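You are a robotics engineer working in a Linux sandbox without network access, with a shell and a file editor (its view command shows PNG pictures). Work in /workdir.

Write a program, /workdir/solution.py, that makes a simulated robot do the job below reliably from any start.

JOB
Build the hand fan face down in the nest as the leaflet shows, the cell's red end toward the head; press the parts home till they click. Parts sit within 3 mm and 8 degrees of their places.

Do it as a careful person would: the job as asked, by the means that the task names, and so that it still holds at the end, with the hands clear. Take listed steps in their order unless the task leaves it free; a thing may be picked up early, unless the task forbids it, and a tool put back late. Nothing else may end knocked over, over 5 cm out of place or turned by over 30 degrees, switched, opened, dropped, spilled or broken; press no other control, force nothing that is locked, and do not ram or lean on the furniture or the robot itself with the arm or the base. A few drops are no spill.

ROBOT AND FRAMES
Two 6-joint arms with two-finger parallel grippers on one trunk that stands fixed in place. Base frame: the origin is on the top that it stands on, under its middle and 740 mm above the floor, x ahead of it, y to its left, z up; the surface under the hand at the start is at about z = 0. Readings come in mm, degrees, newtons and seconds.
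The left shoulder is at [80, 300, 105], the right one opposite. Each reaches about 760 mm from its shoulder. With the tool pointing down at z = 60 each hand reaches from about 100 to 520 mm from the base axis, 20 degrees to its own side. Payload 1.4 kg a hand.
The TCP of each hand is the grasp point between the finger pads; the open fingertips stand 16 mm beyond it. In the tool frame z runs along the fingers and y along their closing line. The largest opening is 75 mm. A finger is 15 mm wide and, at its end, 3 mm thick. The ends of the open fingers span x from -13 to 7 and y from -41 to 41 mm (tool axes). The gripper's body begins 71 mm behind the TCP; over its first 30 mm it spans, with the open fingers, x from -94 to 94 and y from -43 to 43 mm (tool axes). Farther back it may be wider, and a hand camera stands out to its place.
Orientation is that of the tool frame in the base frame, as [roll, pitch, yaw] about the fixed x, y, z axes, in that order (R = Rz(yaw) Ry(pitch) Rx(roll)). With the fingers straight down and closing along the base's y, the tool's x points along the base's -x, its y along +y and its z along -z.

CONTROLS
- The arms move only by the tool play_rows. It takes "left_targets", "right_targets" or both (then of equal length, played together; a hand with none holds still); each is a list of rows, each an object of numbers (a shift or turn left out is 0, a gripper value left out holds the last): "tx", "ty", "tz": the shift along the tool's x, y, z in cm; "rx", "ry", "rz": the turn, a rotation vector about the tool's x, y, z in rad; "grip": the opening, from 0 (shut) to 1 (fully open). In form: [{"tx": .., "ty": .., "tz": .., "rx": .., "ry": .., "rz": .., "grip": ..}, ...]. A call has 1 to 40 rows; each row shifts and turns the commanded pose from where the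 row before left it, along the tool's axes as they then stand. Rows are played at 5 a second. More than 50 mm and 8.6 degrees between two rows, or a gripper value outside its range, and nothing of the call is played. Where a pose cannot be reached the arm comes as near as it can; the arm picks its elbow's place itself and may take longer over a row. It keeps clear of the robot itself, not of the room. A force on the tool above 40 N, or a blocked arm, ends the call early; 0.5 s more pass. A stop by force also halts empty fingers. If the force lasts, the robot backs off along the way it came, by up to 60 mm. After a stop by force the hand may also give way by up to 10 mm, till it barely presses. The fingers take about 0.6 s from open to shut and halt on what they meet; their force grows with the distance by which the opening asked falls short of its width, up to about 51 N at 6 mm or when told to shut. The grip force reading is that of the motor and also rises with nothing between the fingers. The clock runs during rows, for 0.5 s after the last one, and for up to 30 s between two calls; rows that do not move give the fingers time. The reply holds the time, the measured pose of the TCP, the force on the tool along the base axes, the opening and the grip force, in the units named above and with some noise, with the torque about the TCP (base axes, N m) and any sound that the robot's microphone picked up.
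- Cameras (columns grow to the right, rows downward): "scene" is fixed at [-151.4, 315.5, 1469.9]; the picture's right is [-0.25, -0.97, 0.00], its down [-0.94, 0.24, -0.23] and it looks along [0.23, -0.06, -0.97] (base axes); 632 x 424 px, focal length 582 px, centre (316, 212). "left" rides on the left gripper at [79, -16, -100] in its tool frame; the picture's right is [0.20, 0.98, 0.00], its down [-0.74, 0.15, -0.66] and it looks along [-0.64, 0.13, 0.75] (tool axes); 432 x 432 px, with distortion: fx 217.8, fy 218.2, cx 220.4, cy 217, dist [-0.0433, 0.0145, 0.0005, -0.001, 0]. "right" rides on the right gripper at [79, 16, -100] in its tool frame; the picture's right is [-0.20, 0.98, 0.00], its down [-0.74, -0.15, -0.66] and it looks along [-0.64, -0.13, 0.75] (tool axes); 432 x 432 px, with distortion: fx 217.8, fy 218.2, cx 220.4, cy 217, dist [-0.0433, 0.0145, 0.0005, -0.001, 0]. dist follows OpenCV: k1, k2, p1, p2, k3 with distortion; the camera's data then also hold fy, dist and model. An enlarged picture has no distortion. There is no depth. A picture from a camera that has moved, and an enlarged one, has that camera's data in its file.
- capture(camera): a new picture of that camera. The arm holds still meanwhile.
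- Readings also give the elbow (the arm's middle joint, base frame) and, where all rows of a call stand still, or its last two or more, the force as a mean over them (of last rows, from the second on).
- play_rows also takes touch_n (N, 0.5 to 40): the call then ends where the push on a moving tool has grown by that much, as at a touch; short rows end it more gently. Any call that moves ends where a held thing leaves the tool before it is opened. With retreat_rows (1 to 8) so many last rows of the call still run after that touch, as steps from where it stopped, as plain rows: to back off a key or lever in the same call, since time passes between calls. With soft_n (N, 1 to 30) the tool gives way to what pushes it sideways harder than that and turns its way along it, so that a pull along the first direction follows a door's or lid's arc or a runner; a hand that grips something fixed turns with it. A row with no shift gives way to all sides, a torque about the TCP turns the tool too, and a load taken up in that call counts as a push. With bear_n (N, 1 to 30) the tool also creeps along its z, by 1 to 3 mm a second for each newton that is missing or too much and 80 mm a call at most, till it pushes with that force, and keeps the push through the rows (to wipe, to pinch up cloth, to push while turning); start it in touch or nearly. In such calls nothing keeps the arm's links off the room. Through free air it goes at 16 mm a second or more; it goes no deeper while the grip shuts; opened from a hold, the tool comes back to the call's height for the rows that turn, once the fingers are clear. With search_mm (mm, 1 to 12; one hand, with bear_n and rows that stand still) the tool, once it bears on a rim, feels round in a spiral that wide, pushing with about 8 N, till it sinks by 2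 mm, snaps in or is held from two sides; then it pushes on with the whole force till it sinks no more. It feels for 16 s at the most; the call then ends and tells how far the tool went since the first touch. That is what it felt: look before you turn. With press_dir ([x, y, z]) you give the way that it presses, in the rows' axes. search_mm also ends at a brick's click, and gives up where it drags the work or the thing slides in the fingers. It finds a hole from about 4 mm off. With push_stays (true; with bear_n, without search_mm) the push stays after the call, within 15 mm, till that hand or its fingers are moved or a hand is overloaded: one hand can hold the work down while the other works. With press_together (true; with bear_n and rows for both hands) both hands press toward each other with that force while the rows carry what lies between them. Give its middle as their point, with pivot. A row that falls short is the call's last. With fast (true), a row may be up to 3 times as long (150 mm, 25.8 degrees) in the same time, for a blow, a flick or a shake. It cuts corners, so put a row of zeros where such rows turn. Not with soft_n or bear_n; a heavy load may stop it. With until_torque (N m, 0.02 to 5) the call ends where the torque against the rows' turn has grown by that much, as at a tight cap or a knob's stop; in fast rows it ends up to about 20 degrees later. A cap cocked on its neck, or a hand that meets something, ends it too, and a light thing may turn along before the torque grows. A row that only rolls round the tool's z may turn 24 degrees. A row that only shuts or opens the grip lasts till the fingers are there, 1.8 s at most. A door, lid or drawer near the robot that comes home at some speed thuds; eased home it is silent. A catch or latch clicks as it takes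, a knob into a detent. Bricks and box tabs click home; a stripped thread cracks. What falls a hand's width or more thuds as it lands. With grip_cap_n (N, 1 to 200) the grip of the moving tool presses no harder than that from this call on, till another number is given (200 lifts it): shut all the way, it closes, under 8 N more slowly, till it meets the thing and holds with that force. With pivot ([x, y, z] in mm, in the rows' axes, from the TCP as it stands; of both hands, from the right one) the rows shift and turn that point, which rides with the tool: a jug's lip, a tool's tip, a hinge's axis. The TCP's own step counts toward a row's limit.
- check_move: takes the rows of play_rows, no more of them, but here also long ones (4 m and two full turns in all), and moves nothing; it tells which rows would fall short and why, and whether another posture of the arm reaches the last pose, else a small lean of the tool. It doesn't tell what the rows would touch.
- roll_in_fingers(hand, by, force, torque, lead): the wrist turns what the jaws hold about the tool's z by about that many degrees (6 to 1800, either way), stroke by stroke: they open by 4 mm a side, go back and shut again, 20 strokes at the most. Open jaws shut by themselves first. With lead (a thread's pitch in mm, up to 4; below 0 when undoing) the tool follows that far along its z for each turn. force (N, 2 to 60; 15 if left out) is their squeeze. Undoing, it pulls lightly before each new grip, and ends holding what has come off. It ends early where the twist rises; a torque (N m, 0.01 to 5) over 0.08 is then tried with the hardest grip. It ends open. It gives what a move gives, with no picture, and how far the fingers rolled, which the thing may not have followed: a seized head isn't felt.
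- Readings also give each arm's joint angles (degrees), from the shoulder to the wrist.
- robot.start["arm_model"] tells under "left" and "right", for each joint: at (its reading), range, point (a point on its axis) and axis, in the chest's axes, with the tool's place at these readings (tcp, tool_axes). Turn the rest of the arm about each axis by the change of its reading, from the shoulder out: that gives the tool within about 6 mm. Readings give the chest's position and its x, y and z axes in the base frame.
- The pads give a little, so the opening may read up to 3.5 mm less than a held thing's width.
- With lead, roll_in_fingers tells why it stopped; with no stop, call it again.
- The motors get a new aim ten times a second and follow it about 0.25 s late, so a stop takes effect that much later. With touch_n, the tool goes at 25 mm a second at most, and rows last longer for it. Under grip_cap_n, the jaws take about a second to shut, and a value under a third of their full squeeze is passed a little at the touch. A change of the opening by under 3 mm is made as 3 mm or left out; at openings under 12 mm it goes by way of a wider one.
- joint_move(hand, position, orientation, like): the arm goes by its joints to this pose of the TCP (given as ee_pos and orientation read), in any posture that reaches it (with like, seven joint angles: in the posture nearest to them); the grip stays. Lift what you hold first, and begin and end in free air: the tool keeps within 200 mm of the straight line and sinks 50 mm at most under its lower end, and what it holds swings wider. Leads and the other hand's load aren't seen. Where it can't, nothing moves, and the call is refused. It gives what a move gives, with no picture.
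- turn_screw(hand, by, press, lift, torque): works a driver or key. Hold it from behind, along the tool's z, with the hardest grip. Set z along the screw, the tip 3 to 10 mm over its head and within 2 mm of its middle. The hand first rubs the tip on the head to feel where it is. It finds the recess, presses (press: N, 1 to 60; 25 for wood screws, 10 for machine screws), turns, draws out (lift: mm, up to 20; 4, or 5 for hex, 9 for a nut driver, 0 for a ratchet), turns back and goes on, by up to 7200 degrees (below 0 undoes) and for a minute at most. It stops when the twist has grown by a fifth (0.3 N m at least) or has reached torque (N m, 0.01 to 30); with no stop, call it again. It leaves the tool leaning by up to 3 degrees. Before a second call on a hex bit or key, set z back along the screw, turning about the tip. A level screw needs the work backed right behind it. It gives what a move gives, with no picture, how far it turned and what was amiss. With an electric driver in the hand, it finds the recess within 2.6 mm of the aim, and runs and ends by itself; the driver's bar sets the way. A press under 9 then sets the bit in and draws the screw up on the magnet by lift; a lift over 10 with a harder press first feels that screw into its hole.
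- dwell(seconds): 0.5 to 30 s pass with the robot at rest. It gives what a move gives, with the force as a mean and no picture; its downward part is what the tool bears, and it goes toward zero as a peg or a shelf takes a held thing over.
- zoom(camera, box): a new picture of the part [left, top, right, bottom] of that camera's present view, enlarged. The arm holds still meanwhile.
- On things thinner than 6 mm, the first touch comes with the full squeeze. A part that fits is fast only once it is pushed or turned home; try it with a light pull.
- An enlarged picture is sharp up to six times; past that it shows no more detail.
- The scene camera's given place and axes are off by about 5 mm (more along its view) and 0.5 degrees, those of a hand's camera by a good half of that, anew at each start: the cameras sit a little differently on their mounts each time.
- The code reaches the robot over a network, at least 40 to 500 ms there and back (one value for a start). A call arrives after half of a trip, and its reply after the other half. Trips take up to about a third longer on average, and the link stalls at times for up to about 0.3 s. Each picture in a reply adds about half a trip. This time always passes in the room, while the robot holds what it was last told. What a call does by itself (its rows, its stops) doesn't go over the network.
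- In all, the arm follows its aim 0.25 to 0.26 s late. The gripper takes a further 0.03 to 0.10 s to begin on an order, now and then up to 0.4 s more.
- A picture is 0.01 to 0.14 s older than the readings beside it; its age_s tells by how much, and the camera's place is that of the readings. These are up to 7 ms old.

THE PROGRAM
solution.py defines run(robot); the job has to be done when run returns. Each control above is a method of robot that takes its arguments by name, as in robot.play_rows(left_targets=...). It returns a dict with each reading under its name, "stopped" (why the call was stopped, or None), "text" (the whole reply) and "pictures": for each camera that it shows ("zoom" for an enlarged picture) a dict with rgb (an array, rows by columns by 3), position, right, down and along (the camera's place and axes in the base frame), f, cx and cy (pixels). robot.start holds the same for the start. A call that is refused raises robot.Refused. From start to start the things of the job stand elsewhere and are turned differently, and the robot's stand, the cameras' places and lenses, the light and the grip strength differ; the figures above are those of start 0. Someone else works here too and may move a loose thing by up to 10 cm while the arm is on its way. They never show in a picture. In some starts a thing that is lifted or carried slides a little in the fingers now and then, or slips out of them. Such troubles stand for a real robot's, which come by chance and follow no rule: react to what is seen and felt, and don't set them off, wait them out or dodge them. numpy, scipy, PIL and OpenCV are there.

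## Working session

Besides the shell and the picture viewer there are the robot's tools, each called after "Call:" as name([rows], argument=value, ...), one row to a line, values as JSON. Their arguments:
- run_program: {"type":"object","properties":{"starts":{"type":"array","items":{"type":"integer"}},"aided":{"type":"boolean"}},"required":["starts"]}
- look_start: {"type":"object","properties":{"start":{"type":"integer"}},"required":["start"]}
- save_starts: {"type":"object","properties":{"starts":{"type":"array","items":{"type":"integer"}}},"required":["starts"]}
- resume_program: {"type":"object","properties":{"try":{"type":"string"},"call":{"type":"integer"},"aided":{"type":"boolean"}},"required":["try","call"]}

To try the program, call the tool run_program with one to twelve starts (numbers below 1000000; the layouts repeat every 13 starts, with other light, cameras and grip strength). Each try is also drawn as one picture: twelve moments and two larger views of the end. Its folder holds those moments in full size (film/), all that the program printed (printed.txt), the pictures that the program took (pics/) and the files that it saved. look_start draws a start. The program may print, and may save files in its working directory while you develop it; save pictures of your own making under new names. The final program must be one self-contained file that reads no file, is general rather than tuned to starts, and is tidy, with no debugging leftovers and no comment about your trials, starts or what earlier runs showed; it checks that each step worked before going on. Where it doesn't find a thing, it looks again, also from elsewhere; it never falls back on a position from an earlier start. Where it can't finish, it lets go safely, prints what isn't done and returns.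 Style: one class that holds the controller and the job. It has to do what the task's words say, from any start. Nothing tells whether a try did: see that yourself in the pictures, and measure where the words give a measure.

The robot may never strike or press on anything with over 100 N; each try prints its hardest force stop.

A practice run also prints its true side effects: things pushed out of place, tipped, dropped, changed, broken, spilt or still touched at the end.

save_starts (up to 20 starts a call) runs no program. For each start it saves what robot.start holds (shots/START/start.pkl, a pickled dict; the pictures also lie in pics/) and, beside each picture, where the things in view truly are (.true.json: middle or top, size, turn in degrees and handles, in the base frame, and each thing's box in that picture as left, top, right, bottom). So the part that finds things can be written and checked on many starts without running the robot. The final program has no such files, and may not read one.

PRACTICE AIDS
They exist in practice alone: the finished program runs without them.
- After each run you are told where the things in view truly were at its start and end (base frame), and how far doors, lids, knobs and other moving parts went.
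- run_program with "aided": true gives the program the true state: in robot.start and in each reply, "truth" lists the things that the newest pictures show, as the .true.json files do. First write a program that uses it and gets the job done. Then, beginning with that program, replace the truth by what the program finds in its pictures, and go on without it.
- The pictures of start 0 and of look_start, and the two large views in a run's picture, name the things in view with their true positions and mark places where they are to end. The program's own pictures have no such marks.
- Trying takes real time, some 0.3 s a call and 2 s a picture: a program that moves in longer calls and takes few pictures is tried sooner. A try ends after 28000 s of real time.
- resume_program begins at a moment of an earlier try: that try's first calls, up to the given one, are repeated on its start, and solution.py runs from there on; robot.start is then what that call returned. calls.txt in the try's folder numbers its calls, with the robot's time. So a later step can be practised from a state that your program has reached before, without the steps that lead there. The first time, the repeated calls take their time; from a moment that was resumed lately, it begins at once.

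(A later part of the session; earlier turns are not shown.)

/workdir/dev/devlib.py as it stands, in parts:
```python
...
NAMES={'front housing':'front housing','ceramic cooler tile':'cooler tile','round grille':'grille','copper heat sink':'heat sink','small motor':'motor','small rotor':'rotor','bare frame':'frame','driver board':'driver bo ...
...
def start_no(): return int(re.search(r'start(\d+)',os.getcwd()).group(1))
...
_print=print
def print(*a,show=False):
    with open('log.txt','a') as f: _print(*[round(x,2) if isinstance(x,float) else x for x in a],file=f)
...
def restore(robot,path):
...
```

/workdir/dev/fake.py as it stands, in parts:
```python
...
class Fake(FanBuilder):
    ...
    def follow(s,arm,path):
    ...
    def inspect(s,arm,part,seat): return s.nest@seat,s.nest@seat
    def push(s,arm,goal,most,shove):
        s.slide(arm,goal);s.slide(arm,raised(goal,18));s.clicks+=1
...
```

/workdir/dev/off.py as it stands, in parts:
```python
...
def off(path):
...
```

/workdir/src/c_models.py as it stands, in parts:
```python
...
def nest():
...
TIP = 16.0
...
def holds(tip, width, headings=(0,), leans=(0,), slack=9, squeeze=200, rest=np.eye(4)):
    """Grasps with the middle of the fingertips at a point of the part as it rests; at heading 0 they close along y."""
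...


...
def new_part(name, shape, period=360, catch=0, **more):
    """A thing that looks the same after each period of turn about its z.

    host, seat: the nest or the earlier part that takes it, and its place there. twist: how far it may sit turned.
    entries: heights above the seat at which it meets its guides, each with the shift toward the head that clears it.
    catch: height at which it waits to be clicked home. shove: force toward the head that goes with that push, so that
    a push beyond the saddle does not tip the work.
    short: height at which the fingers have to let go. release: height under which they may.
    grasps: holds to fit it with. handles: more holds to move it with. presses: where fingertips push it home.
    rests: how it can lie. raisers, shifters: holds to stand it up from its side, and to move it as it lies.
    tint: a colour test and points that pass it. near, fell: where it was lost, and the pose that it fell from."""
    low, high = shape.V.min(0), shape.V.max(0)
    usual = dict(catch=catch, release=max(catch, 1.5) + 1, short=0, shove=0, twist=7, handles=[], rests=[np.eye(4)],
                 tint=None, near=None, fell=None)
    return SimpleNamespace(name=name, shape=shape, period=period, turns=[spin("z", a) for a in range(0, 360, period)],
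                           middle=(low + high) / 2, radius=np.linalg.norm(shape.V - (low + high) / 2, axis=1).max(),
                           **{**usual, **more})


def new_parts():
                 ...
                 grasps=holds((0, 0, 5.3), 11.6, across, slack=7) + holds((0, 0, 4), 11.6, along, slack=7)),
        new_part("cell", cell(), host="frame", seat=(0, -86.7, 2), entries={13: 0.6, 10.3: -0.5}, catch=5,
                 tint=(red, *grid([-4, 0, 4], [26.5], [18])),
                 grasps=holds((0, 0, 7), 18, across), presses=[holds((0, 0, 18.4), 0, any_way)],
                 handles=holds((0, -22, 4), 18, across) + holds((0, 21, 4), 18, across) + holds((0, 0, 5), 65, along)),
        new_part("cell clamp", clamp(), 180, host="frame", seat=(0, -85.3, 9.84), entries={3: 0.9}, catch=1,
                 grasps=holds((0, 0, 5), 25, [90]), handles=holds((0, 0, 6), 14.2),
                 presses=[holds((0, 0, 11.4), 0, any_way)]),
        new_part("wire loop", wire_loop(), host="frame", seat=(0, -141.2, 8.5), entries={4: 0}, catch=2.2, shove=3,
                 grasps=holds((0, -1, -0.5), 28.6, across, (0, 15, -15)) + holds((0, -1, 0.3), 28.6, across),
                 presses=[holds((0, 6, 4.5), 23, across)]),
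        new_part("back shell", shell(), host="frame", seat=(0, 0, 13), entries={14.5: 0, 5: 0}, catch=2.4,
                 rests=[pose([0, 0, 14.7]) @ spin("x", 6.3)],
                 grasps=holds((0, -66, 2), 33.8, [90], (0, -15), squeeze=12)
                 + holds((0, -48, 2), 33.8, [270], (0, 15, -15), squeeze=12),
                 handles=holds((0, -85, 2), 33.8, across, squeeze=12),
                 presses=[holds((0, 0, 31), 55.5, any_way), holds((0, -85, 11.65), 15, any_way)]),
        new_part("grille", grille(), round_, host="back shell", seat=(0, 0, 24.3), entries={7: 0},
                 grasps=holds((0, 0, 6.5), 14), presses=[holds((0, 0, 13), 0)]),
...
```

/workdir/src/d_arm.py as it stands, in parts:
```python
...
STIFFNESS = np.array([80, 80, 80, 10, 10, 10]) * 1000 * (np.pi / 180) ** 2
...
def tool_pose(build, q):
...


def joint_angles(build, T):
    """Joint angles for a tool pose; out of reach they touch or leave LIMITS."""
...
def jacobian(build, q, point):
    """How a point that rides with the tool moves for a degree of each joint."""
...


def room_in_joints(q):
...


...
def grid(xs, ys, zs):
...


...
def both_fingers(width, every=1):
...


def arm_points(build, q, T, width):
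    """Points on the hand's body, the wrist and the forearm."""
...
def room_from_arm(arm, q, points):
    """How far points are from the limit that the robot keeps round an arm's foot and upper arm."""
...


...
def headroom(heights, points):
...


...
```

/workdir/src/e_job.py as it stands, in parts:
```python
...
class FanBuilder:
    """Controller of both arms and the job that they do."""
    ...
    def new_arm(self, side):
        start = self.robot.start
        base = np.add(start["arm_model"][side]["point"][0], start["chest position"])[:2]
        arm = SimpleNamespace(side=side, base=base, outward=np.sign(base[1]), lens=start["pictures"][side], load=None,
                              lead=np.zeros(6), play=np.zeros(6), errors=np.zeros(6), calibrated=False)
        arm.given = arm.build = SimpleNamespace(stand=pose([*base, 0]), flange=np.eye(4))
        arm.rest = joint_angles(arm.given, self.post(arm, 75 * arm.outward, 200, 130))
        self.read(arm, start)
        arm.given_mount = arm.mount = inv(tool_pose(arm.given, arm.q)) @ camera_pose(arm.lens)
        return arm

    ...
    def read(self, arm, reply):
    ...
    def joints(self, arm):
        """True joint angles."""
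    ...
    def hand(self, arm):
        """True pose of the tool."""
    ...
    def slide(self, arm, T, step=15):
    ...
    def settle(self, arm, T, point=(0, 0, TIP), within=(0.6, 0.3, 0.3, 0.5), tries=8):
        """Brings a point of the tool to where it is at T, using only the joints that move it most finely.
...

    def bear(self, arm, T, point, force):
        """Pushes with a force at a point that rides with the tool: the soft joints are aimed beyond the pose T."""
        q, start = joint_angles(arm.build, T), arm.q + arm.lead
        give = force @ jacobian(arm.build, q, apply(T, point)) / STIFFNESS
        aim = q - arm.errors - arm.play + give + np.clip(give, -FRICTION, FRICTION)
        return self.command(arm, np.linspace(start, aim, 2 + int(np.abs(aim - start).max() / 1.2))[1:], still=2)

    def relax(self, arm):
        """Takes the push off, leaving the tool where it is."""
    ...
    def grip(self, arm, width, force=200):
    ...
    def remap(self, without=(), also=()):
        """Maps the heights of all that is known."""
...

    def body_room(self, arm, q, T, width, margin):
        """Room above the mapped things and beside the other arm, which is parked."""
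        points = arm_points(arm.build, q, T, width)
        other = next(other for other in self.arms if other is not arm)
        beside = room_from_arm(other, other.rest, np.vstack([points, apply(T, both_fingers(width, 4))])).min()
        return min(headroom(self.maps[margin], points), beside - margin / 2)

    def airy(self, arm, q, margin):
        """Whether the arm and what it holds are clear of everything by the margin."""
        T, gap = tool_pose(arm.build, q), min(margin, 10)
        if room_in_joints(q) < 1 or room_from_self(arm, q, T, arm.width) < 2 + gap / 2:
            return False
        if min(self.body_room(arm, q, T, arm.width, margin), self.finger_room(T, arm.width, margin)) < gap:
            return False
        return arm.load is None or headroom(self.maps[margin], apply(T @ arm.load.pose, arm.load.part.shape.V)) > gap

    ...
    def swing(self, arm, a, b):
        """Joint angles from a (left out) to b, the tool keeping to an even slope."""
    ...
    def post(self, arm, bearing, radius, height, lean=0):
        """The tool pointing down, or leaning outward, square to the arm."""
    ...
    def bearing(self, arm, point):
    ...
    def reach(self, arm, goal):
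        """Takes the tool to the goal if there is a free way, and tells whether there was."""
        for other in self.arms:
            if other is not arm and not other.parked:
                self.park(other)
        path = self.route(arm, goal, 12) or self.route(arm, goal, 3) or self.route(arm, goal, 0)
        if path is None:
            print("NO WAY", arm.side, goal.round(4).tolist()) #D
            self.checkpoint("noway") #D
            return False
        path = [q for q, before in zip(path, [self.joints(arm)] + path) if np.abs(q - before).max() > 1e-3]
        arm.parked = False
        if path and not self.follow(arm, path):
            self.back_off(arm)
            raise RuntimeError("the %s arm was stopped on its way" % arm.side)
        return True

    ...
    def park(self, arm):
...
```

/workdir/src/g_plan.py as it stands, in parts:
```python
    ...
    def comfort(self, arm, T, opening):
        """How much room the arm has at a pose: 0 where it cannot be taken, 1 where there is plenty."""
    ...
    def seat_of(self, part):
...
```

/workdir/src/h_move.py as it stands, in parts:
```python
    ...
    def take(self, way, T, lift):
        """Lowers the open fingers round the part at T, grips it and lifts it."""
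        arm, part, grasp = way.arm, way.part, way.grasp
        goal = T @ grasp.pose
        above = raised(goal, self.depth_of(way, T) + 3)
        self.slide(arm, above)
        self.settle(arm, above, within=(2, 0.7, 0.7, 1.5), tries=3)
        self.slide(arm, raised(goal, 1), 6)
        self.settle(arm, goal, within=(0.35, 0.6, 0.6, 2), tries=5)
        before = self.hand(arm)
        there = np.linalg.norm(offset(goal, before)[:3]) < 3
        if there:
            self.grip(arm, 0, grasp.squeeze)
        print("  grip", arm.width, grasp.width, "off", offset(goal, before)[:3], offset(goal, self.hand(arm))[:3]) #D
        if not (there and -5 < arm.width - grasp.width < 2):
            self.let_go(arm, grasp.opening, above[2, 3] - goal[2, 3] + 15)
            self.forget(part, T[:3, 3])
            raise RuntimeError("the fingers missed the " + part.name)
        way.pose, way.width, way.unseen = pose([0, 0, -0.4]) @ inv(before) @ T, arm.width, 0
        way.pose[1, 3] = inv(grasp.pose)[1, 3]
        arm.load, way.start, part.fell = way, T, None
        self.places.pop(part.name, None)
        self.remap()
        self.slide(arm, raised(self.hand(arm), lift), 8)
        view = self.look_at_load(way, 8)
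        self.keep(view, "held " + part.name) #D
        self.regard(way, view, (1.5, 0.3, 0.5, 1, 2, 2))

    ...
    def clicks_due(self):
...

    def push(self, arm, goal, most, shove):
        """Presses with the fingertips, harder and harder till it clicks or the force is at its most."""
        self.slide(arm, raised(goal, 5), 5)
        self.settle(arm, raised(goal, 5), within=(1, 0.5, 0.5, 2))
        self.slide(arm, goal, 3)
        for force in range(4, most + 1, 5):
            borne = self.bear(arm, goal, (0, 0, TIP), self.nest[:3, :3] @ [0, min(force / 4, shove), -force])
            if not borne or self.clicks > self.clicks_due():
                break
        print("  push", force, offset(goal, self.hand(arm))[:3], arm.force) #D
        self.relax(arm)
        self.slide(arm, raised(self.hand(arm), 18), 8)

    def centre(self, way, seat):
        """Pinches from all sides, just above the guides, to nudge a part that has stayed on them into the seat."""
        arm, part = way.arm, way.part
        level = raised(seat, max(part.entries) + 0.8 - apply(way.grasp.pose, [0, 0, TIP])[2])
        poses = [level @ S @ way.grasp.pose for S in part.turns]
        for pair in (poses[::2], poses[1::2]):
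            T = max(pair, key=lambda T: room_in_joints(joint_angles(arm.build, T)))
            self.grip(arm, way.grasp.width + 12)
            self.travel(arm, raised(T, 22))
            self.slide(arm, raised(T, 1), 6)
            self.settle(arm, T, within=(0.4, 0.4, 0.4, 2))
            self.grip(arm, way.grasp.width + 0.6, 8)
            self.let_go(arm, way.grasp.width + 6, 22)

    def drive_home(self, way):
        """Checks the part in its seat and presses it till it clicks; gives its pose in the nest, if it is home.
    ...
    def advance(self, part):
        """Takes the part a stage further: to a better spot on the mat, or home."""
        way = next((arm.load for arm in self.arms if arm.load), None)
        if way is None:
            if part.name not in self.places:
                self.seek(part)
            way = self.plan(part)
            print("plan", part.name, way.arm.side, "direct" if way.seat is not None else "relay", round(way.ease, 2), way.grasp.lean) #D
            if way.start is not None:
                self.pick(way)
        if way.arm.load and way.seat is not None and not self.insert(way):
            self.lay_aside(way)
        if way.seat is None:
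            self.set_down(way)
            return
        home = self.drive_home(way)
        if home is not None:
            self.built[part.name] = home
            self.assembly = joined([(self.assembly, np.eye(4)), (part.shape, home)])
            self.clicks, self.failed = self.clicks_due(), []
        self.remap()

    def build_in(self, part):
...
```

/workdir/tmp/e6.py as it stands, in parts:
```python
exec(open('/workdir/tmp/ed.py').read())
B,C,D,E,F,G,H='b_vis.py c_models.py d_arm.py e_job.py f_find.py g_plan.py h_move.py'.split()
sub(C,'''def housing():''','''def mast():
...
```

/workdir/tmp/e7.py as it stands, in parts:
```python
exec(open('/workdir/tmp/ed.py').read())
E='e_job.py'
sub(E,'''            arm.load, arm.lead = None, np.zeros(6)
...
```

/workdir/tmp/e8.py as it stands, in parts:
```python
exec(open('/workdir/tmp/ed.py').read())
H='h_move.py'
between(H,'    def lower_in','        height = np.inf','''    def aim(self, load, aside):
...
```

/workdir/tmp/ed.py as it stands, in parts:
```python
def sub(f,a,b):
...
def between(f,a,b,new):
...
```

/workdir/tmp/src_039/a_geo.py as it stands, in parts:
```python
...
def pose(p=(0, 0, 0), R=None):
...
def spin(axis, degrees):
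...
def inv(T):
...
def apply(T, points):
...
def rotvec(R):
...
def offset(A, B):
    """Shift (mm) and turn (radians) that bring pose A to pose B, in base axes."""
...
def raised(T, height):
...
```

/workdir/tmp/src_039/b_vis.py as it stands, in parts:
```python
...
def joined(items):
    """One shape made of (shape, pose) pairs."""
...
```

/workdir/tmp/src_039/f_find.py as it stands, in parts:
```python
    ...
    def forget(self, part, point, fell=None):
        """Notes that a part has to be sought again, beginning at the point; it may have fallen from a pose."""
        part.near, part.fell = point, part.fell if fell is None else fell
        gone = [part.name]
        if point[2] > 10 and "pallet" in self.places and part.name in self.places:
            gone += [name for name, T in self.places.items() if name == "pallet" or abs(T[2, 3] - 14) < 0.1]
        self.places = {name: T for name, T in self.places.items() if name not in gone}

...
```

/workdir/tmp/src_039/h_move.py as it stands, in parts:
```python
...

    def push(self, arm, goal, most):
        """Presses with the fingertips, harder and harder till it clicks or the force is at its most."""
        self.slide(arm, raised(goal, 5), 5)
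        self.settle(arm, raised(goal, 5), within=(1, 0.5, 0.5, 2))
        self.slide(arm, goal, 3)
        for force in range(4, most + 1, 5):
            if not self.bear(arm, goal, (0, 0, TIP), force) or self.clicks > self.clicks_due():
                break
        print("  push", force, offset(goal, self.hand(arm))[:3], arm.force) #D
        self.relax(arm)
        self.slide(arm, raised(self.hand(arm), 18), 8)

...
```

View /workdir/tmp/m.png

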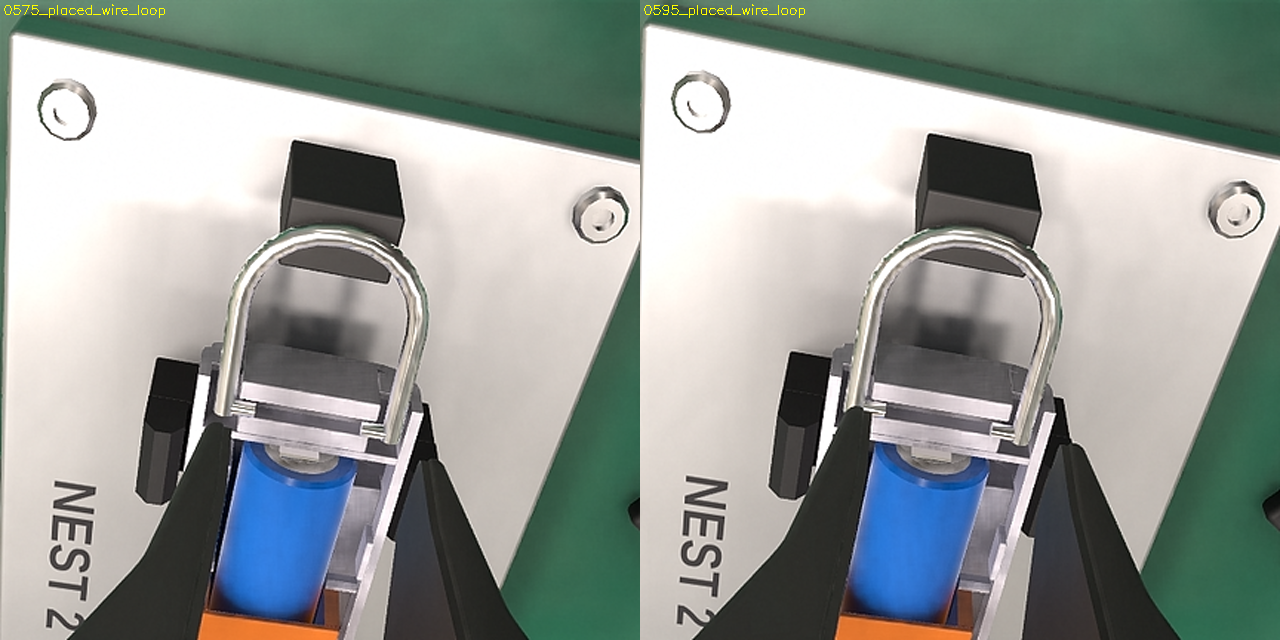

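```bash
cd /workdir && cp -r src tmp/src_046 && cat > tmp/e1.py <<'EOF'
exec(open('/workdir/tmp/ed.py').read())
sub('c_models.py','''catch: height at which it waits to be clicked home. shove: force toward the head that goes with that push, so that
    a push beyond the saddle does not tip the work.''','''catch: height at which it waits to be clicked home. overhangs: whether that push is beyond the saddle.''')
sub('c_models.py','short=0, shove=0, twist=7, handles=[], rests=[np.eye(4)],\n                 tint=None,','short=0, overhangs=False, twist=7, handles=[],\n                 rests=[np.eye(4)], tint=None,')
sub('c_models.py','catch=2.2, shove=3,','catch=2.2, overhangs=True,')
sub('c_models.py','presses=[holds((0, 6, 4.5), 23, across)]','presses=[holds((0, 2, 3.5), 23, across)]')
sub('h_move.py','def push(self, arm, goal, most, shove):','def push(self, arm, goal, most):')
sub('h_move.py','self.nest[:3, :3] @ [0, min(force / 4, shove), -force])','force)')
sub('e_job.py','''    def bear(self, arm, T, point, force):
        """Pushes with a force at a point that rides with the tool: the soft joints are aimed beyond the pose T."""''','''    def bear(self, arm, T, point, force):
        """Pushes down at a point that rides with the tool: the soft joints are aimed beyond the pose T."""''')
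sub('e_job.py','give = force @ jacobian(arm.build, q, apply(T, point)) / STIFFNESS','give = -force * jacobian(arm.build, q, apply(T, point))[2] / STIFFNESS')
sub('h_move.py','''                self.push(arm, seat @ pose(miss[:3]) @ press, (29 if n else 24) if part.catch else 9, part.slant)'''.replace('slant','shove'),
'''                push = self.push_steadied if part.overhangs else self.push
                push(arm, seat @ pose(miss[:3]) @ press, (29 if n else 24) if part.catch else 9)''')
sub('h_move.py','''    def centre(self, way, seat):''','''    def steadying(self, helper):
        """Poses that set a shut hand's lowest corner on the rotor's hub, each with that corner, the roomiest first."""
        hub, tips = apply(self.nest @ self.built["rotor"], [0, 0, 16.6]), grid([-6.3, 0, 6.5], [0], [TIP])
        options = []
        for lean, aside, roll in grid(range(0, 61, 10), range(-40, 41, 20), range(-90, 91, 45)):
            T = self.post(helper, self.bearing(helper, hub), 0, 0, lean) @ spin("xz", (aside, 0)) @ spin("z", roll)
            corner = min(tips, key=lambda tip: round(apply(T, tip)[2]) + abs(tip[0]) / 99)
            T[:3, 3] += hub - apply(T, corner)
            ease = self.comfort(helper, raised(T, 8), 0)
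            if ease:
                room = self.room_beside(helper, arm_points(helper.build, joint_angles(helper.build, T), T, 0))
                options.append((ease * min(room, 35) * -T[2, 2] ** 1, T, corner))
        return [option[1:] for option in sorted(options, key=lambda o: -o[0])]

    def push_steadied(self, arm, goal, most):
        """Pushes while the other hand holds the head down, since the work would tip about the saddle."""
        helper = self.other(arm)
        poses = [(joint_angles(arm.build, T), T) for T in (self.hand(arm), goal)]
        arm.bulk = cKDTree(np.vstack([arm_points(arm.build, q, T, arm.width) for q, T in poses]))
        try:
            self.grip(helper, 0)
            for T, corner in self.steadying(helper)[:3]:
                if self.reach(helper, raised(T, 25)):
                    self.slide(helper, raised(T, 5), 5)
                    self.settle(helper, raised(T, 5), corner, within=(1, 1, 1, 3), tries=3)
                    self.slide(helper, T, 3)
                    self.bear(helper, T, corner, 6)
                    print("  steady", offset(T, self.hand(helper))[:3], helper.force, helper.q) #D
                    self.push(arm, goal, most)
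                    self.relax(helper)
                    self.slide(helper, raised(T, 25), 8)
                    self.park(helper)
                    return
            self.push(arm, goal, most)
        finally:
            arm.bulk = None

    def centre(self, way, seat):''')
sub('e_job.py','errors=np.zeros(6), calibrated=False)','errors=np.zeros(6), calibrated=False, bulk=None)')
between('e_job.py','    def body_room(self','    def airy(','''    def other(self, arm):
        return next(other for other in self.arms if other is not arm)

    def room_beside(self, arm, points):
        """How far points are from the other arm, which is parked unless its bulk is noted."""
        other = self.other(arm)
        if other.bulk is None:
            return room_from_arm(other, other.rest, points).min()
        return min(room_from_arm(other, other.q, points).min(), other.bulk.query(points)[0].min() - 30)

    def body_room(self, arm, q, T, width, margin):
        """Room above the mapped things and beside the other arm."""
        points = arm_points(arm.build, q, T, width)
        beside = self.room_beside(arm, np.vstack([points, apply(T, both_fingers(width, 4))]))
        return min(headroom(self.maps[margin], points), beside - margin / 2)

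''')
sub('e_job.py','''        for other in self.arms:
            if other is not arm and not other.parked:
                self.park(other)
''','''        other = self.other(arm)
        if not other.parked and other.bulk is None:
            self.park(other)
''')
EOF
python3 tmp/e1.py; cat dev/off.py | head -30; grep -n "def restore" -A22 dev/devlib.py
```

```text
# offline access to a checkpoint: J=off(path)
import glob,types
exec(''.join(open(f).read() for f in sorted(glob.glob('/workdir/src/[a-y]_*.py')))+open('/workdir/dev/devlib.py').read())
print=_print
def off(path):
    n,d,start=pickle.load(open(path,'rb'))
    return restore(types.SimpleNamespace(start=start,Refused=Exception),path)
def myview(png):
    j=json.load(open(png[:-4]+'.json'));v=as_view(dict(rgb=cv2.imread(png)[...,::-1],f=j['f'],cx=j['cx'],cy=j['cy']),np.array(j['cam']))
    if 'hand' in j: v.screens=[(gripper(j['w'],1.0),np.array(j['hand']))]
    v.j={k:np.array(x) for k,x in j.items()};return v
49:def restore(robot,path):
50-    n,d,start=pickle.load(open(path,'rb'));R=Counted(robot,n);R.start=start;J=FanBuilder(R);J.__dict__.update(d)
51-    for n,p in J.things.items(): vars(p).update(J.notes[n])
52-    for A in J.arms:
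53-        A.rest=joint_angles(A.given,J.post(A,75*A.outward,200,130))
54-        if A.load: A.load.part=J.things[A.load.part.name];A.load.arm=A
55-    J.assembly=joined([(nest() if k=='nest' else J.things[k].shape,T) for k,T in J.built.items()]);J.remap();return J
56-def second_opinion(self,load,seat,nest):
57-    arm,part=load.arm,load.part
58-    view=self.look_at_load(load,20);P=self.hand(arm)@load.pose
59-    self.keep(view,'lowered '+part.name,seat=seat,nest=nest,part=P)
60-    nest2,seat2=self.seat_in(view,part,load.seat,[(part.shape,P)])
61-    f=fit([(view,part.shape)],P,spread_of((.3,.2,.5,.5,1,1),self.hand(arm)),.6,[(self.assembly,nest2)],bloom=.1)
62-    self.drawn(view,[(self.assembly,nest2),(part.shape,f.T)],'lowered '+part.name)
63-    H=inv(pose(R=self.hand(arm)[:3,:3]@DOWN[:3,:3]))[:3,:3]
64-    print('  visual gap',H@(f.T[:3,3]-seat2[:3,3]),'encoder',H@(P[:3,3]-seat[:3,3]),'yaw %.1f'%heading(inv(seat2)@f.T),f.met)
65-FanBuilder.second_opinion=second_opinion
```

```bash
cd /workdir && sed -i 's/^        A.rest=joint_angles(A.given,J.post(A,75\*A.outward,200,130))/&;A.bulk=None/' dev/devlib.py && sed -i 's/        if A.load: A.load.part=J.things\[A.load.part.name\];A.load.arm=A/&;A.load.unseen=0/' dev/devlib.py && python3 - <<'EOF'
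s=open('/workdir/dev/fake.py').read()
s=s.replace("def push(s,arm,goal,most,shove):","""def bear(s,arm,T,p,f):
        o=s.other(arm);q=joint_angles(arm.build,T)
        s.notes_.append('HOLD q%s room%.0f lean%.0f ease%.2f'%(q.round(),s.room_beside(arm,arm_points(arm.build,q,T,0)),np.degrees(np.arccos(-T[2,2])),s.comfort(arm,raised(T,8),0)))
    def push(s,arm,goal,most):""")
open('/workdir/dev/fake.py','w').write(s)
EOF
f(){ python3 dev/fake.py runs/039_start$1/cp_*surveyed.pk | tail -3 | sed -E 's/housing.*(loop:[^|]*).*/\1/'; }; for s in 25 26 27 28 29 30; do f $s; done & for s in 31 32 33 34 35 36; do f $s; done; wait
```

```text
039_start25 0 cpu 13 loop:Dl detour12:3/0s HOLD q[ 44.  48.  71.  23. -53.  28.] room17 lean61 ease0.77 detour12:3/0s 
039_start31 0 cpu 13 loop:Dl detour12:3/0s HOLD q[ 43.  49.  70.  23. -52.  29.] room17 lean61 ease0.77 detour12:3/0s 
039_start32 0 cpu 14 loop:Dl detour12:3/0s HOLD q[ 43.  48.  71.  22. -53.  29.] room17 lean61 ease0.77 detour12:3/0s 
039_start33 0 cpu 12 loop:Dl detour12:3/0s HOLD q[ 44.  49.  70.  24. -52.  28.] room17 lean61 ease0.77 detour12:3/0s 
039_start26 0 cpu 31 loop:Dl detour12:3/5s HOLD q[ 52.  53.  62.  26. -52.  29.] room23 lean61 ease0.97 detour12:4/15s 
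039_start34 0 cpu 20 loop:Dl detour12:3/6s HOLD q[ 43.  47.  72.  23. -52.  28.] room17 lean61 ease0.77 detour12:4/2s 
039_start35 0 cpu 22 loop:Dl detour12:7/5s HOLD q[ 43.  48.  72.  22. -53.  29.] room17 lean61 ease0.77 detour12:6/6s 
039_start27 0 cpu 44 loop:Dr detour12:7/6s HOLD q[-47.  43.  81.  19.  53. -28.] room21 lean61 ease0.97 detour12:6/5s 
039_start36 0 cpu 13 loop:Dl detour12:3/0s HOLD q[ 42.  48.  72.  22. -53.  29.] room17 lean61 ease0.77 detour12:3/0s 
039_start28 0 cpu 21 loop:Dl 
039_start29 0 cpu 19 loop:Dr detour12:6/4s HOLD q[-48.  42.  82.  19.  53. -27.] room21 lean61 ease0.97 detour12:4/4s 
039_start30 0 cpu 23 loop:Dl detour3:4/2s HOLD q[ 34.  31. 100.  15. -54.  24.] room12 lean61 ease0.39 detour3:5/3s 
```

```bash
cd /workdir && cat > tmp/loopbody.py <<'EOF'
def run(robot):
    n=start_no();J=restore(robot,sorted(glob.glob('/workdir/runs/039_start%d/cp_*over_wire_loop.pk'%n))[0])
    def tell(tag,arm):
        r=robot.capture(camera='scene');t={NAMES.get(x['name'],x['name']):x for x in r['truth']}
        _print(arm.side[0],tag,'tip',apply(inv(J.nest)@J.hand(arm),[0,0,TIP]).round(1),'F',arm.force,[(n[-5:],t[n]['centre']) for n in ('frame','wire loop') if n in t],'clicks',J.clicks-J.clicks_due())
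    b=FanBuilder.bear
    def bear(self,arm,T,p,f):
        r=b(self,arm,T,p,f);tell(f,arm);return r
    FanBuilder.bear=bear
    p=FanBuilder.push_steadied
    def once(self,*a):
        p(self,*a);raise SystemExit
    FanBuilder.push_steadied=once
    try: J.build_in(J.things['wire loop'])
    except SystemExit: pass
    tell('end',J.arms[0])
import glob
EOF
./mk tmp/loopbody.py
```

```text
built
```

Call:
resume_program(try="039_start26", call=562, aided=true)

```text
start 26: the program ran to its end; ended at 805 s after 44 calls; force stops 0; side effects: none; picture: runs/047_start26/film.png
truly, at the start (base frame, mm): front housing middle [170.0, 53.0, 13.0], turned 150.0 degrees; ceramic cooler tile middle [232.0, 416.0, 16.0], turned -123.0 degrees; round grille middle [347.0, -78.0, 6.0], turned -148.0 degrees; copper heat sink middle [240.0, 85.0, 5.0], turned -90.0 degrees; small motor middle [113.0, 460.0, 8.0], turned 155.0 degrees; small rotor middle [300.0, 564.0, 8.0], turned 158.0 degrees; bare frame middle [156.0, 598.0, 9.0], turned 15.0 degrees; driver board middle [204.0, 374.0, 19.0], turned -123.0 degrees; banded cell middle [186.0, -61.0, 9.0], turned -150.0 degrees; cell clamp middle [383.0, 266.0, 6.0], turned -99.0 degrees; open back shell middle [348.0, 109.0, 17.0], turned 19.0 degrees; trim ring middle [9.0, 130.0, 5.0], turned -63.0 degrees; hand fan leaflet middle [548.0, 235.0, 133.0], turned -87.0 degrees; carton of trim rings middle [549.0, -295.0, 55.0], turned -88.0 degrees; parts pallet middle [204.0, 374.0, 8.0], turned -123.0 degrees; carton of rotors middle [543.0, -105.0, 85.0], turned -89.0 degrees
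truly, at the end (base frame, mm): round grille middle [347.0, -78.0, 6.0], turned -148.0 degrees; bare frame middle [231.0, 226.0, 32.0], turned -90.0 degrees; banded cell middle [196.0, 226.0, 34.0], turned -91.0 degrees; cell clamp middle [197.0, 225.0, 39.0], turned 91.0 degrees; wire loop middle [143.0, 226.0, 34.0], turned -90.0 degrees; open back shell middle [348.0, 109.0, 17.0], turned 19.0 degrees; trim ring middle [9.0, 130.0, 5.0], turned -63.0 degrees; parts pallet middle [204.0, 374.0, 8.0], turned -123.0 degrees; hand fan leaflet middle [548.0, 235.0, 133.0], turned -87.0 degrees; carton of drums middle [543.0, -525.0, 55.0], turned -92.0 degrees
r 6 tip [-4.5  4.9 53.2] F [2.1 0.  8.9] [('frame', [231.0, 225.0, 31.0]), (' loop', [143.0, 226.0, 35.0])] clicks 0
l 4 tip [  -1.2 -139.    35.3] F [-1.3  0.3  8.6] [('frame', [231.0, 226.0, 31.0]), (' loop', [143.0, 226.0, 34.0])] clicks 0
l 9 tip [  -1.9 -139.4   34.4] F [-1.7  0.5 13.4] [('frame', [231.0, 226.0, 31.0]), (' loop', [143.0, 226.0, 34.0])] clicks 0
l 14 tip [  -2.1 -139.4   33.7] F [-1.   0.8 17.7] [('frame', [231.0, 226.0, 31.0]), (' loop', [143.0, 226.0, 34.0])] clicks 0
l 19 tip [  -1.9 -139.6   33.3] F [ 0.8 -0.8 18.9] [('frame', [231.0, 226.0, 31.0]), (' loop', [143.0, 226.0, 34.0])] clicks 1
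l end tip [   0.  -136.9   51.6] F [ 0.3 -0.9 -1.8] [('frame', [231.0, 226.0, 32.0]), (' loop', [143.0, 226.0, 34.0])] clicks 1
```

```bash
cd /workdir && cat > tmp/t.py <<'EOF'
src=open('/workdir/dev/fake.py').read()
exec(src[:src.index('def dry')])
for st in (28,30,25,26,27):
    J=off(glob.glob('runs/039_start%d/cp_*surveyed.pk'%st)[0]);J.__class__=Fake;J.notes_=[]
    for p in J.parts[:9]:
        J.built[p.name]=J.seat_of(p);J.places.pop(p.name,None)
    J.assembly=joined([(nest() if k=='nest' else J.things[k].shape,T) for k,T in J.built.items()]);J.remap()
    arm=J.arms[0];H=J.other(arm);P=J.things['wire loop'];print(st,J.nest[:2,3].round())
    for h in (90,270):
      for lean in (-25,-15,0,15,25):
        g=holds((0,2,3.5),23,[h],[lean])[0];T=J.nest@J.seat_of(P)@g.pose
        arm.bulk=None;J.remap(without=('nest',));e=J.comfort(arm,T,23);J.remap()
        toward=-(J.nest[:3,1]@T[:3,2])
        if not e or toward>0.01: continue
        arm.q=joint_angles(arm.build,T)
        arm.bulk=cKDTree(np.vstack([arm_points(arm.build,joint_angles(arm.build,X),X,23) for X in (T,raised(T,28))]))
        o=J.steadying(H)
        print('  ',h,lean,'ease %.2f'%e,len(o),[(round(J.comfort(H,raised(X,8),0),2),round(J.room_beside(H,arm_points(H.build,joint_angles(H.build,X),X,0))),round(np.degrees(np.arccos(-X[2,2])))) for X,c in o[:3]])
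EOF
python3 tmp/t.py | sed 's/np.float64//g'
```

```text
28 [341. 173.]
   90 -25 ease 0.95 2 [((0.99), 17, 44), ((0.96), 24, 62)]
   90 -15 ease 0.95 0 []
   90 0 ease 0.96 0 []
   270 15 ease 0.62 2 [((0.96), 22, 62), ((0.38), 17, 53)]
30 [331.  75.]
   90 -25 ease 0.93 15 [((0.98), 43, 48), ((0.86), 50, 44), ((0.98), 39, 54)]
   90 -15 ease 0.93 7 [((0.86), 31, 44), ((0.98), 23, 48), ((0.98), 19, 54)]
   90 0 ease 0.94 1 [((0.39), 12, 61)]
   270 0 ease 0.74 1 [((0.39), 10, 54)]
   270 15 ease 0.89 9 [((0.86), 36, 44), ((0.98), 32, 48), ((0.98), 31, 54)]
   270 25 ease 0.89 20 [((0.99), 31, 28), ((0.93), 35, 44), ((0.98), 56, 48)]
25 [328. 178.]
   90 -25 ease 0.94 9 [((0.98), 45, 54), ((0.97), 30, 54), ((0.97), 42, 61)]
   90 -15 ease 0.95 5 [((0.98), 25, 54), ((0.97), 30, 61), ((0.97), 20, 54)]
   90 0 ease 0.96 3 [((0.77), 17, 61), ((0.77), 12, 67), ((0.39), 10, 54)]
   270 15 ease 0.73 7 [((0.98), 36, 54), ((0.97), 34, 54), ((0.97), 46, 61)]
26 [275. 229.]
   90 0 ease 0.84 2 [((0.97), 23, 61), ((0.96), 19, 67)]
27 [ 282. -175.]
   90 -25 ease 0.93 19 [((0.99), 25, 36), ((0.98), 50, 54), ((0.97), 39, 54)]
   90 -15 ease 0.94 9 [((0.98), 30, 54), ((0.97), 37, 61), ((0.97), 28, 54)]
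   90 0 ease 0.95 4 [((0.97), 21, 61), ((0.78), 16, 54), ((0.97), 17, 67)]
   270 0 ease 0.81 5 [((0.97), 19, 54), ((0.92), 21, 67), ((0.78), 14, 48)]
   270 15 ease 0.27 13 [((0.98), 40, 54), ((0.97), 40, 54), ((0.97), 28, 48)]
```

```bash
cd /workdir && cat > tmp/body.py <<'EOF'
def run(robot):
    n=start_no();J=restore(robot,sorted(glob.glob('/workdir/runs/039_start%d/cp_*over_wire_loop.pk'%n))[0])
    arm,H=J.arms;J.grip(H,0)
    J.slide(arm,raised(J.hand(arm),12))
    J.follow(H,J.swing(H,J.joints(H),joint_angles(H.build,J.post(H,20,300,150))))
    arm.bulk=cKDTree(arm_points(arm.build,J.joints(arm),J.hand(arm),23))
    hub=apply(J.nest@J.built["rotor"],[0,0,16.6]);rng=np.random.default_rng(0);out=[]
    T0=tool_pose(H.given,H.q+H.lead)
    while len(out)<300:
        lean,aside,roll=rng.uniform((0,-45,-90),(65,45,90))
        T=J.post(H,J.bearing(H,hub),0,0,lean)@spin('x',aside)@spin('z',roll);T[:3,3]+=hub+rng.uniform(-25,25,3)-apply(T,[0,0,TIP])
        q=joint_angles(H.build,T)
        if room_in_joints(q)<2: continue
        room=J.room_beside(H,np.vstack([arm_points(H.build,q,T,0),apply(T,both_fingers(0,4))]))
        if not -28<room<20: continue
        q=q-H.errors;q0=joint_angles(H.given,T0);q1=q.copy();q1[0]=q0[0]
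        P=[T0,tool_pose(H.given,(q0+q1)/2),tool_pose(H.given,q1),tool_pose(H.given,q)]
        rows=[dict(zip(("tx","ty","tz","rx","ry","rz"),np.r_[D[:3,3]/10,rotvec(D)].tolist())) for a,b in zip(P,P[1:]) for D in [inv(a)@b]]
        try: t=robot.check_move(right_targets=rows)['text']
        except robot.Refused as e: t='REF '+str(e)
        out.append((room,q,T,t))
    pickle.dump((out,J.joints(arm),J.hand(arm)),open('checks.pk','wb'))
    r=np.array([(o[0],'other arm' in o[3],'every row' in o[3]) for o in out])
    for lo in range(-28,20,4):
        m=(r[:,0]>=lo)&(r[:,0]<lo+4)
        if m.any(): _print(lo,m.sum(),r[m,1].mean().round(2),r[m,2].mean().round(2))
import glob
EOF
./mk tmp/body.py
```

```text
built
```

Call:
resume_program(try="039_start26", call=562)

```text
start 26: the program ran to its end; ended at 759 s after 303 calls; force stops 0; side effects: hf loop is still touched; picture: runs/048_start26/film.png
truly, at the start (base frame, mm): front housing middle [170.0, 53.0, 13.0], turned 150.0 degrees; ceramic cooler tile middle [232.0, 416.0, 16.0], turned -123.0 degrees; round grille middle [347.0, -78.0, 6.0], turned -148.0 degrees; copper heat sink middle [240.0, 85.0, 5.0], turned -90.0 degrees; small motor middle [113.0, 460.0, 8.0], turned 155.0 degrees; small rotor middle [300.0, 564.0, 8.0], turned 158.0 degrees; bare frame middle [156.0, 598.0, 9.0], turned 15.0 degrees; driver board middle [204.0, 374.0, 19.0], turned -123.0 degrees; banded cell middle [186.0, -61.0, 9.0], turned -150.0 degrees; cell clamp middle [383.0, 266.0, 6.0], turned -99.0 degrees; open back shell middle [348.0, 109.0, 17.0], turned 19.0 degrees; trim ring middle [9.0, 130.0, 5.0], turned -63.0 degrees; hand fan leaflet middle [548.0, 235.0, 133.0], turned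 -87.0 degrees; carton of trim rings middle [549.0, -295.0, 55.0], turned -88.0 degrees; parts pallet middle [204.0, 374.0, 8.0], turned -123.0 degrees; carton of rotors middle [543.0, -105.0, 85.0], turned -89.0 degrees
truly, at the end (base frame, mm): round grille middle [347.0, -78.0, 6.0], turned -148.0 degrees; bare frame middle [231.0, 225.0, 32.0], turned -90.0 degrees; banded cell middle [196.0, 225.0, 34.0], turned -91.0 degrees; cell clamp middle [197.0, 225.0, 39.0], turned 91.0 degrees; wire loop middle [144.0, 222.0, 59.0], turned -90.0 degrees; open back shell middle [348.0, 109.0, 17.0], turned 19.0 degrees; trim ring middle [9.0, 130.0, 5.0], turned -63.0 degrees; parts pallet middle [204.0, 374.0, 8.0], turned -123.0 degrees; carton of rotors middle [543.0, -105.0, 85.0], turned -89.0 degrees; carton of trim rings middle [549.0, -295.0, 55.0], turned -88.0 degrees; carton of drums middle [543.0, -525.0, 55.0], turned -92.0 degrees; hand fan leaflet middle [548.0, 235.0, 133.0], turned -87.0 degrees
-28 225 0.76 0.24
-24 27 0.26 0.74
-20 6 0.0 1.0
-16 16 0.0 1.0
-12 5 0.0 1.0
-8 5 0.0 1.0
-4 3 0.0 1.0
0 9 0.0 1.0
4 1 0.0 1.0
8 2 0.0 1.0
12 1 0.0 1.0
```

```bash
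cd /workdir && grep -c "pop" runs/03[69]_*/log.txt | grep -v ":0"; cat > tmp/e1.py <<'EOF'
exec(open('/workdir/tmp/ed.py').read())
sub('e_job.py','other.bulk.query(points)[0].min() - 30)','other.bulk.query(points)[0].min() - 12)')
sub('e_job.py','''        path = [q for q, before in zip(path, [self.joints(arm)] + path) if np.abs(q - before).max() > 1e-3]
        arm.parked = False
''','''        arm.parked, arm.way_back = False, ([self.joints(arm)] + path)[::-1]
        path = [q for q, before in zip(path, [self.joints(arm)] + path) if np.abs(q - before).max() > 1e-3]
''')
between('h_move.py','    def steadying(self','    def centre(','''    def steadying(self, helper):
        """Poses that set a shut hand's lowest corner on the rotor's hub, each with that corner, the best first."""
        hub, tips = apply(self.nest @ self.built["rotor"], [0, 0, 16.6]), grid([0, -6.3, 6.5], [0], [TIP])
        options = []
        for lean, aside, roll in grid(range(0, 61, 10), range(-40, 41, 10), range(-90, 91, 30)):
            T = self.post(helper, self.bearing(helper, hub), 0, 0, lean) @ spin("x", aside) @ spin("z", roll)
            corner = tips[np.argmin(np.round(tips @ T[2, :3] / 2))]
            T[:3, 3] += hub - apply(T, corner)
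            ease = self.comfort(helper, raised(T, 8), 0)
            if ease:
                room = self.room_beside(helper, arm_points(helper.build, joint_angles(helper.build, T), T, 0))
                options.append((ease * min(room, 35) * -T[2, 2], T, corner))
        return [option[1:] for option in sorted(options, key=lambda o: -o[0])]

    def hold_down(self, helper):
        """Sets the fingertips on the head of the fan, if they can get there, and leaves them pressing lightly."""
        self.grip(helper, 0)
        for T, corner in self.steadying(helper)[:3]:
            if self.reach(helper, raised(T, 25)):
                self.slide(helper, raised(T, 5), 5)
                self.settle(helper, raised(T, 5), corner, within=(1, 1, 1, 3), tries=3)
                self.slide(helper, T, 3)
                self.bear(helper, T, corner, 6)
                print("  steady", offset(T, self.hand(helper))[:3], helper.force, helper.q) #D
                return True
        return False

    def push_steadied(self, arm, goal, most):
        """Pushes while the other hand holds the head down, since the work would tip about the saddle."""
        helper = self.other(arm)
        arm.bulk = cKDTree(np.vstack([arm_points(arm.build, joint_angles(arm.build, T), T, arm.width)
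                                      for T in (self.hand(arm), goal)]))
        try:
            held = self.hold_down(helper)
            self.push(arm, goal, most)
            if held:
                self.relax(helper)
                self.slide(helper, raised(self.hand(helper), 20), 8)
                helper.parked = self.follow(helper, helper.way_back)
        finally:
            arm.bulk = None

''')
sub('h_move.py','''        way = next((arm.load for arm in self.arms if arm.load), None)
''','''        way = next((arm.load for arm in self.arms if arm.load), part.let_in)
''')
sub('h_move.py','''        home = self.drive_home(way)
''','''        part.let_in = way
        home = self.drive_home(way)
''')
sub('h_move.py','arm.load, way.start, part.fell = way, T, None','arm.load, way.start, part.fell, part.let_in = way, T, None, None')
sub('f_find.py','part.near, part.fell = point, part.fell if fell is None else fell','part.near, part.fell, part.let_in = point, part.fell if fell is None else fell, None')
sub('c_models.py','near=None, fell=None)','near=None, fell=None, let_in=None)')
sub('c_models.py','''and the pose that it fell from."""''','''and the pose that it fell from.
    let_in: the way by which it came into its seat."""''')
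EOF
python3 tmp/e1.py; grep -n "notes" dev/devlib.py; f(){ python3 dev/fake.py runs/039_start$1/cp_*surveyed.pk | tail -3 | sed -E 's/housing.*(loop:[^|]*).*/\1/'; }; for s in 25 26 27 28 ; do f $s; done & for s in 30 31 34 35; do f $s; done; wait
```

```text
runs/036_start18/log.txt:1
runs/039_start32/log.txt:3
runs/039_start36/log.txt:3
37:    d['way']=way;d['notes']={n:{k:v for k,v in vars(p).items() if k in('score','near','fell')} for n,p in self.things.items()}
51:    for n,p in J.things.items(): vars(p).update(J.notes[n])
039_start25 0 cpu 19 loop:Dl detour12:5/4s HOLD q[ 45.  55.  52.  45. -50.  12.] room31 lean54 ease0.99 
039_start30 0 cpu 22 loop:Dl detour12:3/5s HOLD q[ 40.  48.  57.  67. -44. -19.] room27 lean44 ease0.86 
039_start31 0 cpu 18 loop:Dl detour12:5/4s HOLD q[ 45.  56.  51.  45. -49.  13.] room31 lean54 ease0.99 
039_start26 0 cpu 21 loop:Dl detour12:3/8s HOLD q[ 51.  52.  66.  23. -53.  44.] room37 lean61 ease0.95 
039_start34 0 cpu 14 loop:Dl detour12:4/3s HOLD q[ 45.  54.  54.  45. -49.  13.] room32 lean54 ease0.99 
039_start35 0 cpu 16 loop:Dl detour12:4/4s HOLD q[ 45.  54.  54.  44. -50.  13.] room32 lean54 ease0.99 
039_start27 0 cpu 38 loop:Dr detour12:6/6s HOLD q[-49.  48.  65.  40.  50. -12.] room35 lean54 ease0.99 
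039_start28 0 cpu 24 loop:Dl detour12:3/1s HOLD q[ 46.  47.  63.  36. -39.  18.] room18 lean48 ease0.39 
```

```bash
cd /workdir && for r in 039_start32 039_start36; do grep -n -B4 -A3 "pop" runs/$r/log.txt | grep -v settle | cut -c1-150 | head -50; echo ======; done; cat dev/full.py; sed -n 1,48p dev/devlib.py
```

```text
555-  #654  heard: snap
556-  push 19 [ 1.66  0.12 -2.15] [ 1.3  0.4 20.5]
557:  #656  heard: pop
558-  #657  heard: snap
559-  nest [ 0.31 -0.42  0.52 -0.03 -0.01 -0.08] 0.65
560-  work [-0.04 -0.09  0.   -0.   -0.   -0.15] 0.46
--
585:  #680  heard: pop
586-  start [ 0.15 -0.07  9.4 ] dipped [-0.78 -0.65  5.86]
--
632-  #731  heard: snap, snap
633-  push 24 [-1.69 -0.48 -5.53] [-0.1 -0.1 22. ]
634:  #733  heard: pop
635-== checkpoint 733 built trim ring t 1741 cpu 131
636-The fan is built.
======
561-  #704  heard: snap
562-  push 19 [ 1.26  0.93 -1.69] [ 1.1  0.3 23.1]
563:  #706  heard: pop
564-  #707  heard: snap
565-  nest [ 0.24 -0.41  0.41 -0.01  0.01  0.03] 0.7
566-  work [-0.03 -0.01  0.    0.    0.    0.  ] 0.56
--
591-  start [0.1  0.25 9.19] dipped [0.01 0.04 6.8 ]
593:  #732  heard: pop
595-  slid [0.29 0.08 2.56]
--
662-  #809  heard: snap, snap
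663-  push 19 [-2.64 -1.44 -1.68] [-0.3 -0.1 21.6]
664:  #811  heard: pop
665-== checkpoint 811 built trim ring t 2055 cpu 136
666-The fan is built.
======
def run(robot):
    J=FanBuilder(Counted(robot))
    try: J.run()
    except SystemExit: _print('LIMIT')
    except Exception:
        import traceback;print(traceback.format_exc());_print('CRASH')
    _print(len(J.built)-1,'built')


import json, os, pickle, time, re, sys
np.set_printoptions(precision=2,suppress=True,linewidth=170)
NAMES={'front housing':'front housing','ceramic cooler tile':'cooler tile','round grille':'grille','copper heat sink':'heat sink','small motor':'motor','small rotor':'rotor','bare frame':'frame','driver board':'driver board','banded cell':'cell','cell clamp':'cell clamp','wire loop':'wire loop','open back shell':'back shell','trim ring':'trim ring','parts pallet':'pallet'}
def save(name,view,**extra):
    os.makedirs('my',exist_ok=True)
    cv2.imwrite(f'my/{name}.png',view.rgb[...,::-1])
    json.dump(dict(f=view.f,cx=view.c[0]+.5,cy=view.c[1]+.5,cam=view.T)|extra,open(f'my/{name}.json','w'),default=lambda x:x.tolist())
def start_no(): return int(re.search(r'start(\d+)',os.getcwd()).group(1))
def truth():
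    j=json.load(open(f'/workdir/shots/{start_no()%13}/pics/000_scene.true.json'));return {NAMES.get(t['name'],t['name']):t for t in j['things']}
_print=print
def print(*a,show=False):
    with open('log.txt','a') as f: _print(*[round(x,2) if isinstance(x,float) else x for x in a],file=f)
    if show: _print(*a)
class Counted:
    pics,most=0,90
    def __init__(s,r,n=0): s.r,s.n,s.start,s.Refused=r,n,r.start,r.Refused
    def __getattr__(s,k):
        f=getattr(s.r,k)
        def g(**kw):
            s.n+=1;s.pics+=k=='zoom'
            if s.pics>s.most: print('Stopped: DEV LIMIT');raise SystemExit
            return f(**kw)
        return g
def keep(self,view,name,**extra):
    if view.screens: extra|=dict(hand=view.screens[0][1],w=min(self.arms,key=lambda a:np.linalg.norm(self.hand(a)[:3,3]-view.T[:3,3])).width)
    save('%04d_%s'%(self.robot.n,name.replace(' ','_')),view,**extra)
def heard(self,reply,only=False):
    if only and 'heard' not in reply['text']: return
    odd=[l for l in reply['text'].split('\n') if l and not re.match(r'(time|left_|right_|chest|stops so far|\w+ joints allow)',l)]
    if odd or reply['stopped']: print('  #%d'%self.robot.n,reply['stopped'] or '',' | '.join(odd)[:260])
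def checkpoint(self,name,way=None):
    if name.startswith(('built','surveyed','ready')): self.robot.pics=0
    d={k:v for k,v in self.__dict__.items() if k not in('robot','maps','no_mat','mast','parts','things','assembly')}
    d['way']=way;d['notes']={n:{k:v for k,v in vars(p).items() if k in('score','near','fell')} for n,p in self.things.items()}
    d['arms']=[SimpleNamespace(**vars(A)|dict(load=A.load and SimpleNamespace(**vars(A.load)|dict(part=SimpleNamespace(name=A.load.part.name),arm=None)))) for A in self.arms];d['nest_sights']=[]
    pickle.dump((self.robot.n,d,self.robot.start),open('cp_%04d_%s.pk'%(self.robot.n,name.replace(' ','_')),'wb'));print('== checkpoint',self.robot.n,name,'t %.0f cpu %.0f'%(time.time()-T0,time.process_time()))
def drawn(self,view,items,name):
    im=cv2.resize(view.rgb[...,::-1],None,fx=1.5,fy=1.5,interpolation=cv2.INTER_CUBIC)
    for k,(sh,T) in enumerate(items):
        e,s=visible(view,sh,T,[i for i in items if i[0] is not sh],[1500,400][k>0])
        for p in (project(view,apply(T,on_edges(sh,e,s)[0]))+.5)*1.5-.5: cv2.circle(im,tuple(np.int32(p*16)),12,[(0,255,255),(0,0,255)][k>0],-1,cv2.LINE_AA,4)
    os.makedirs('ov',exist_ok=True);cv2.imwrite('ov/%04d_%s.jpg'%(self.robot.n,name.replace(' ','_')),im)
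FanBuilder.drawn=drawn
T0=time.time()
FanBuilder.keep,FanBuilder.heard,FanBuilder.checkpoint=keep,heard,checkpoint
```

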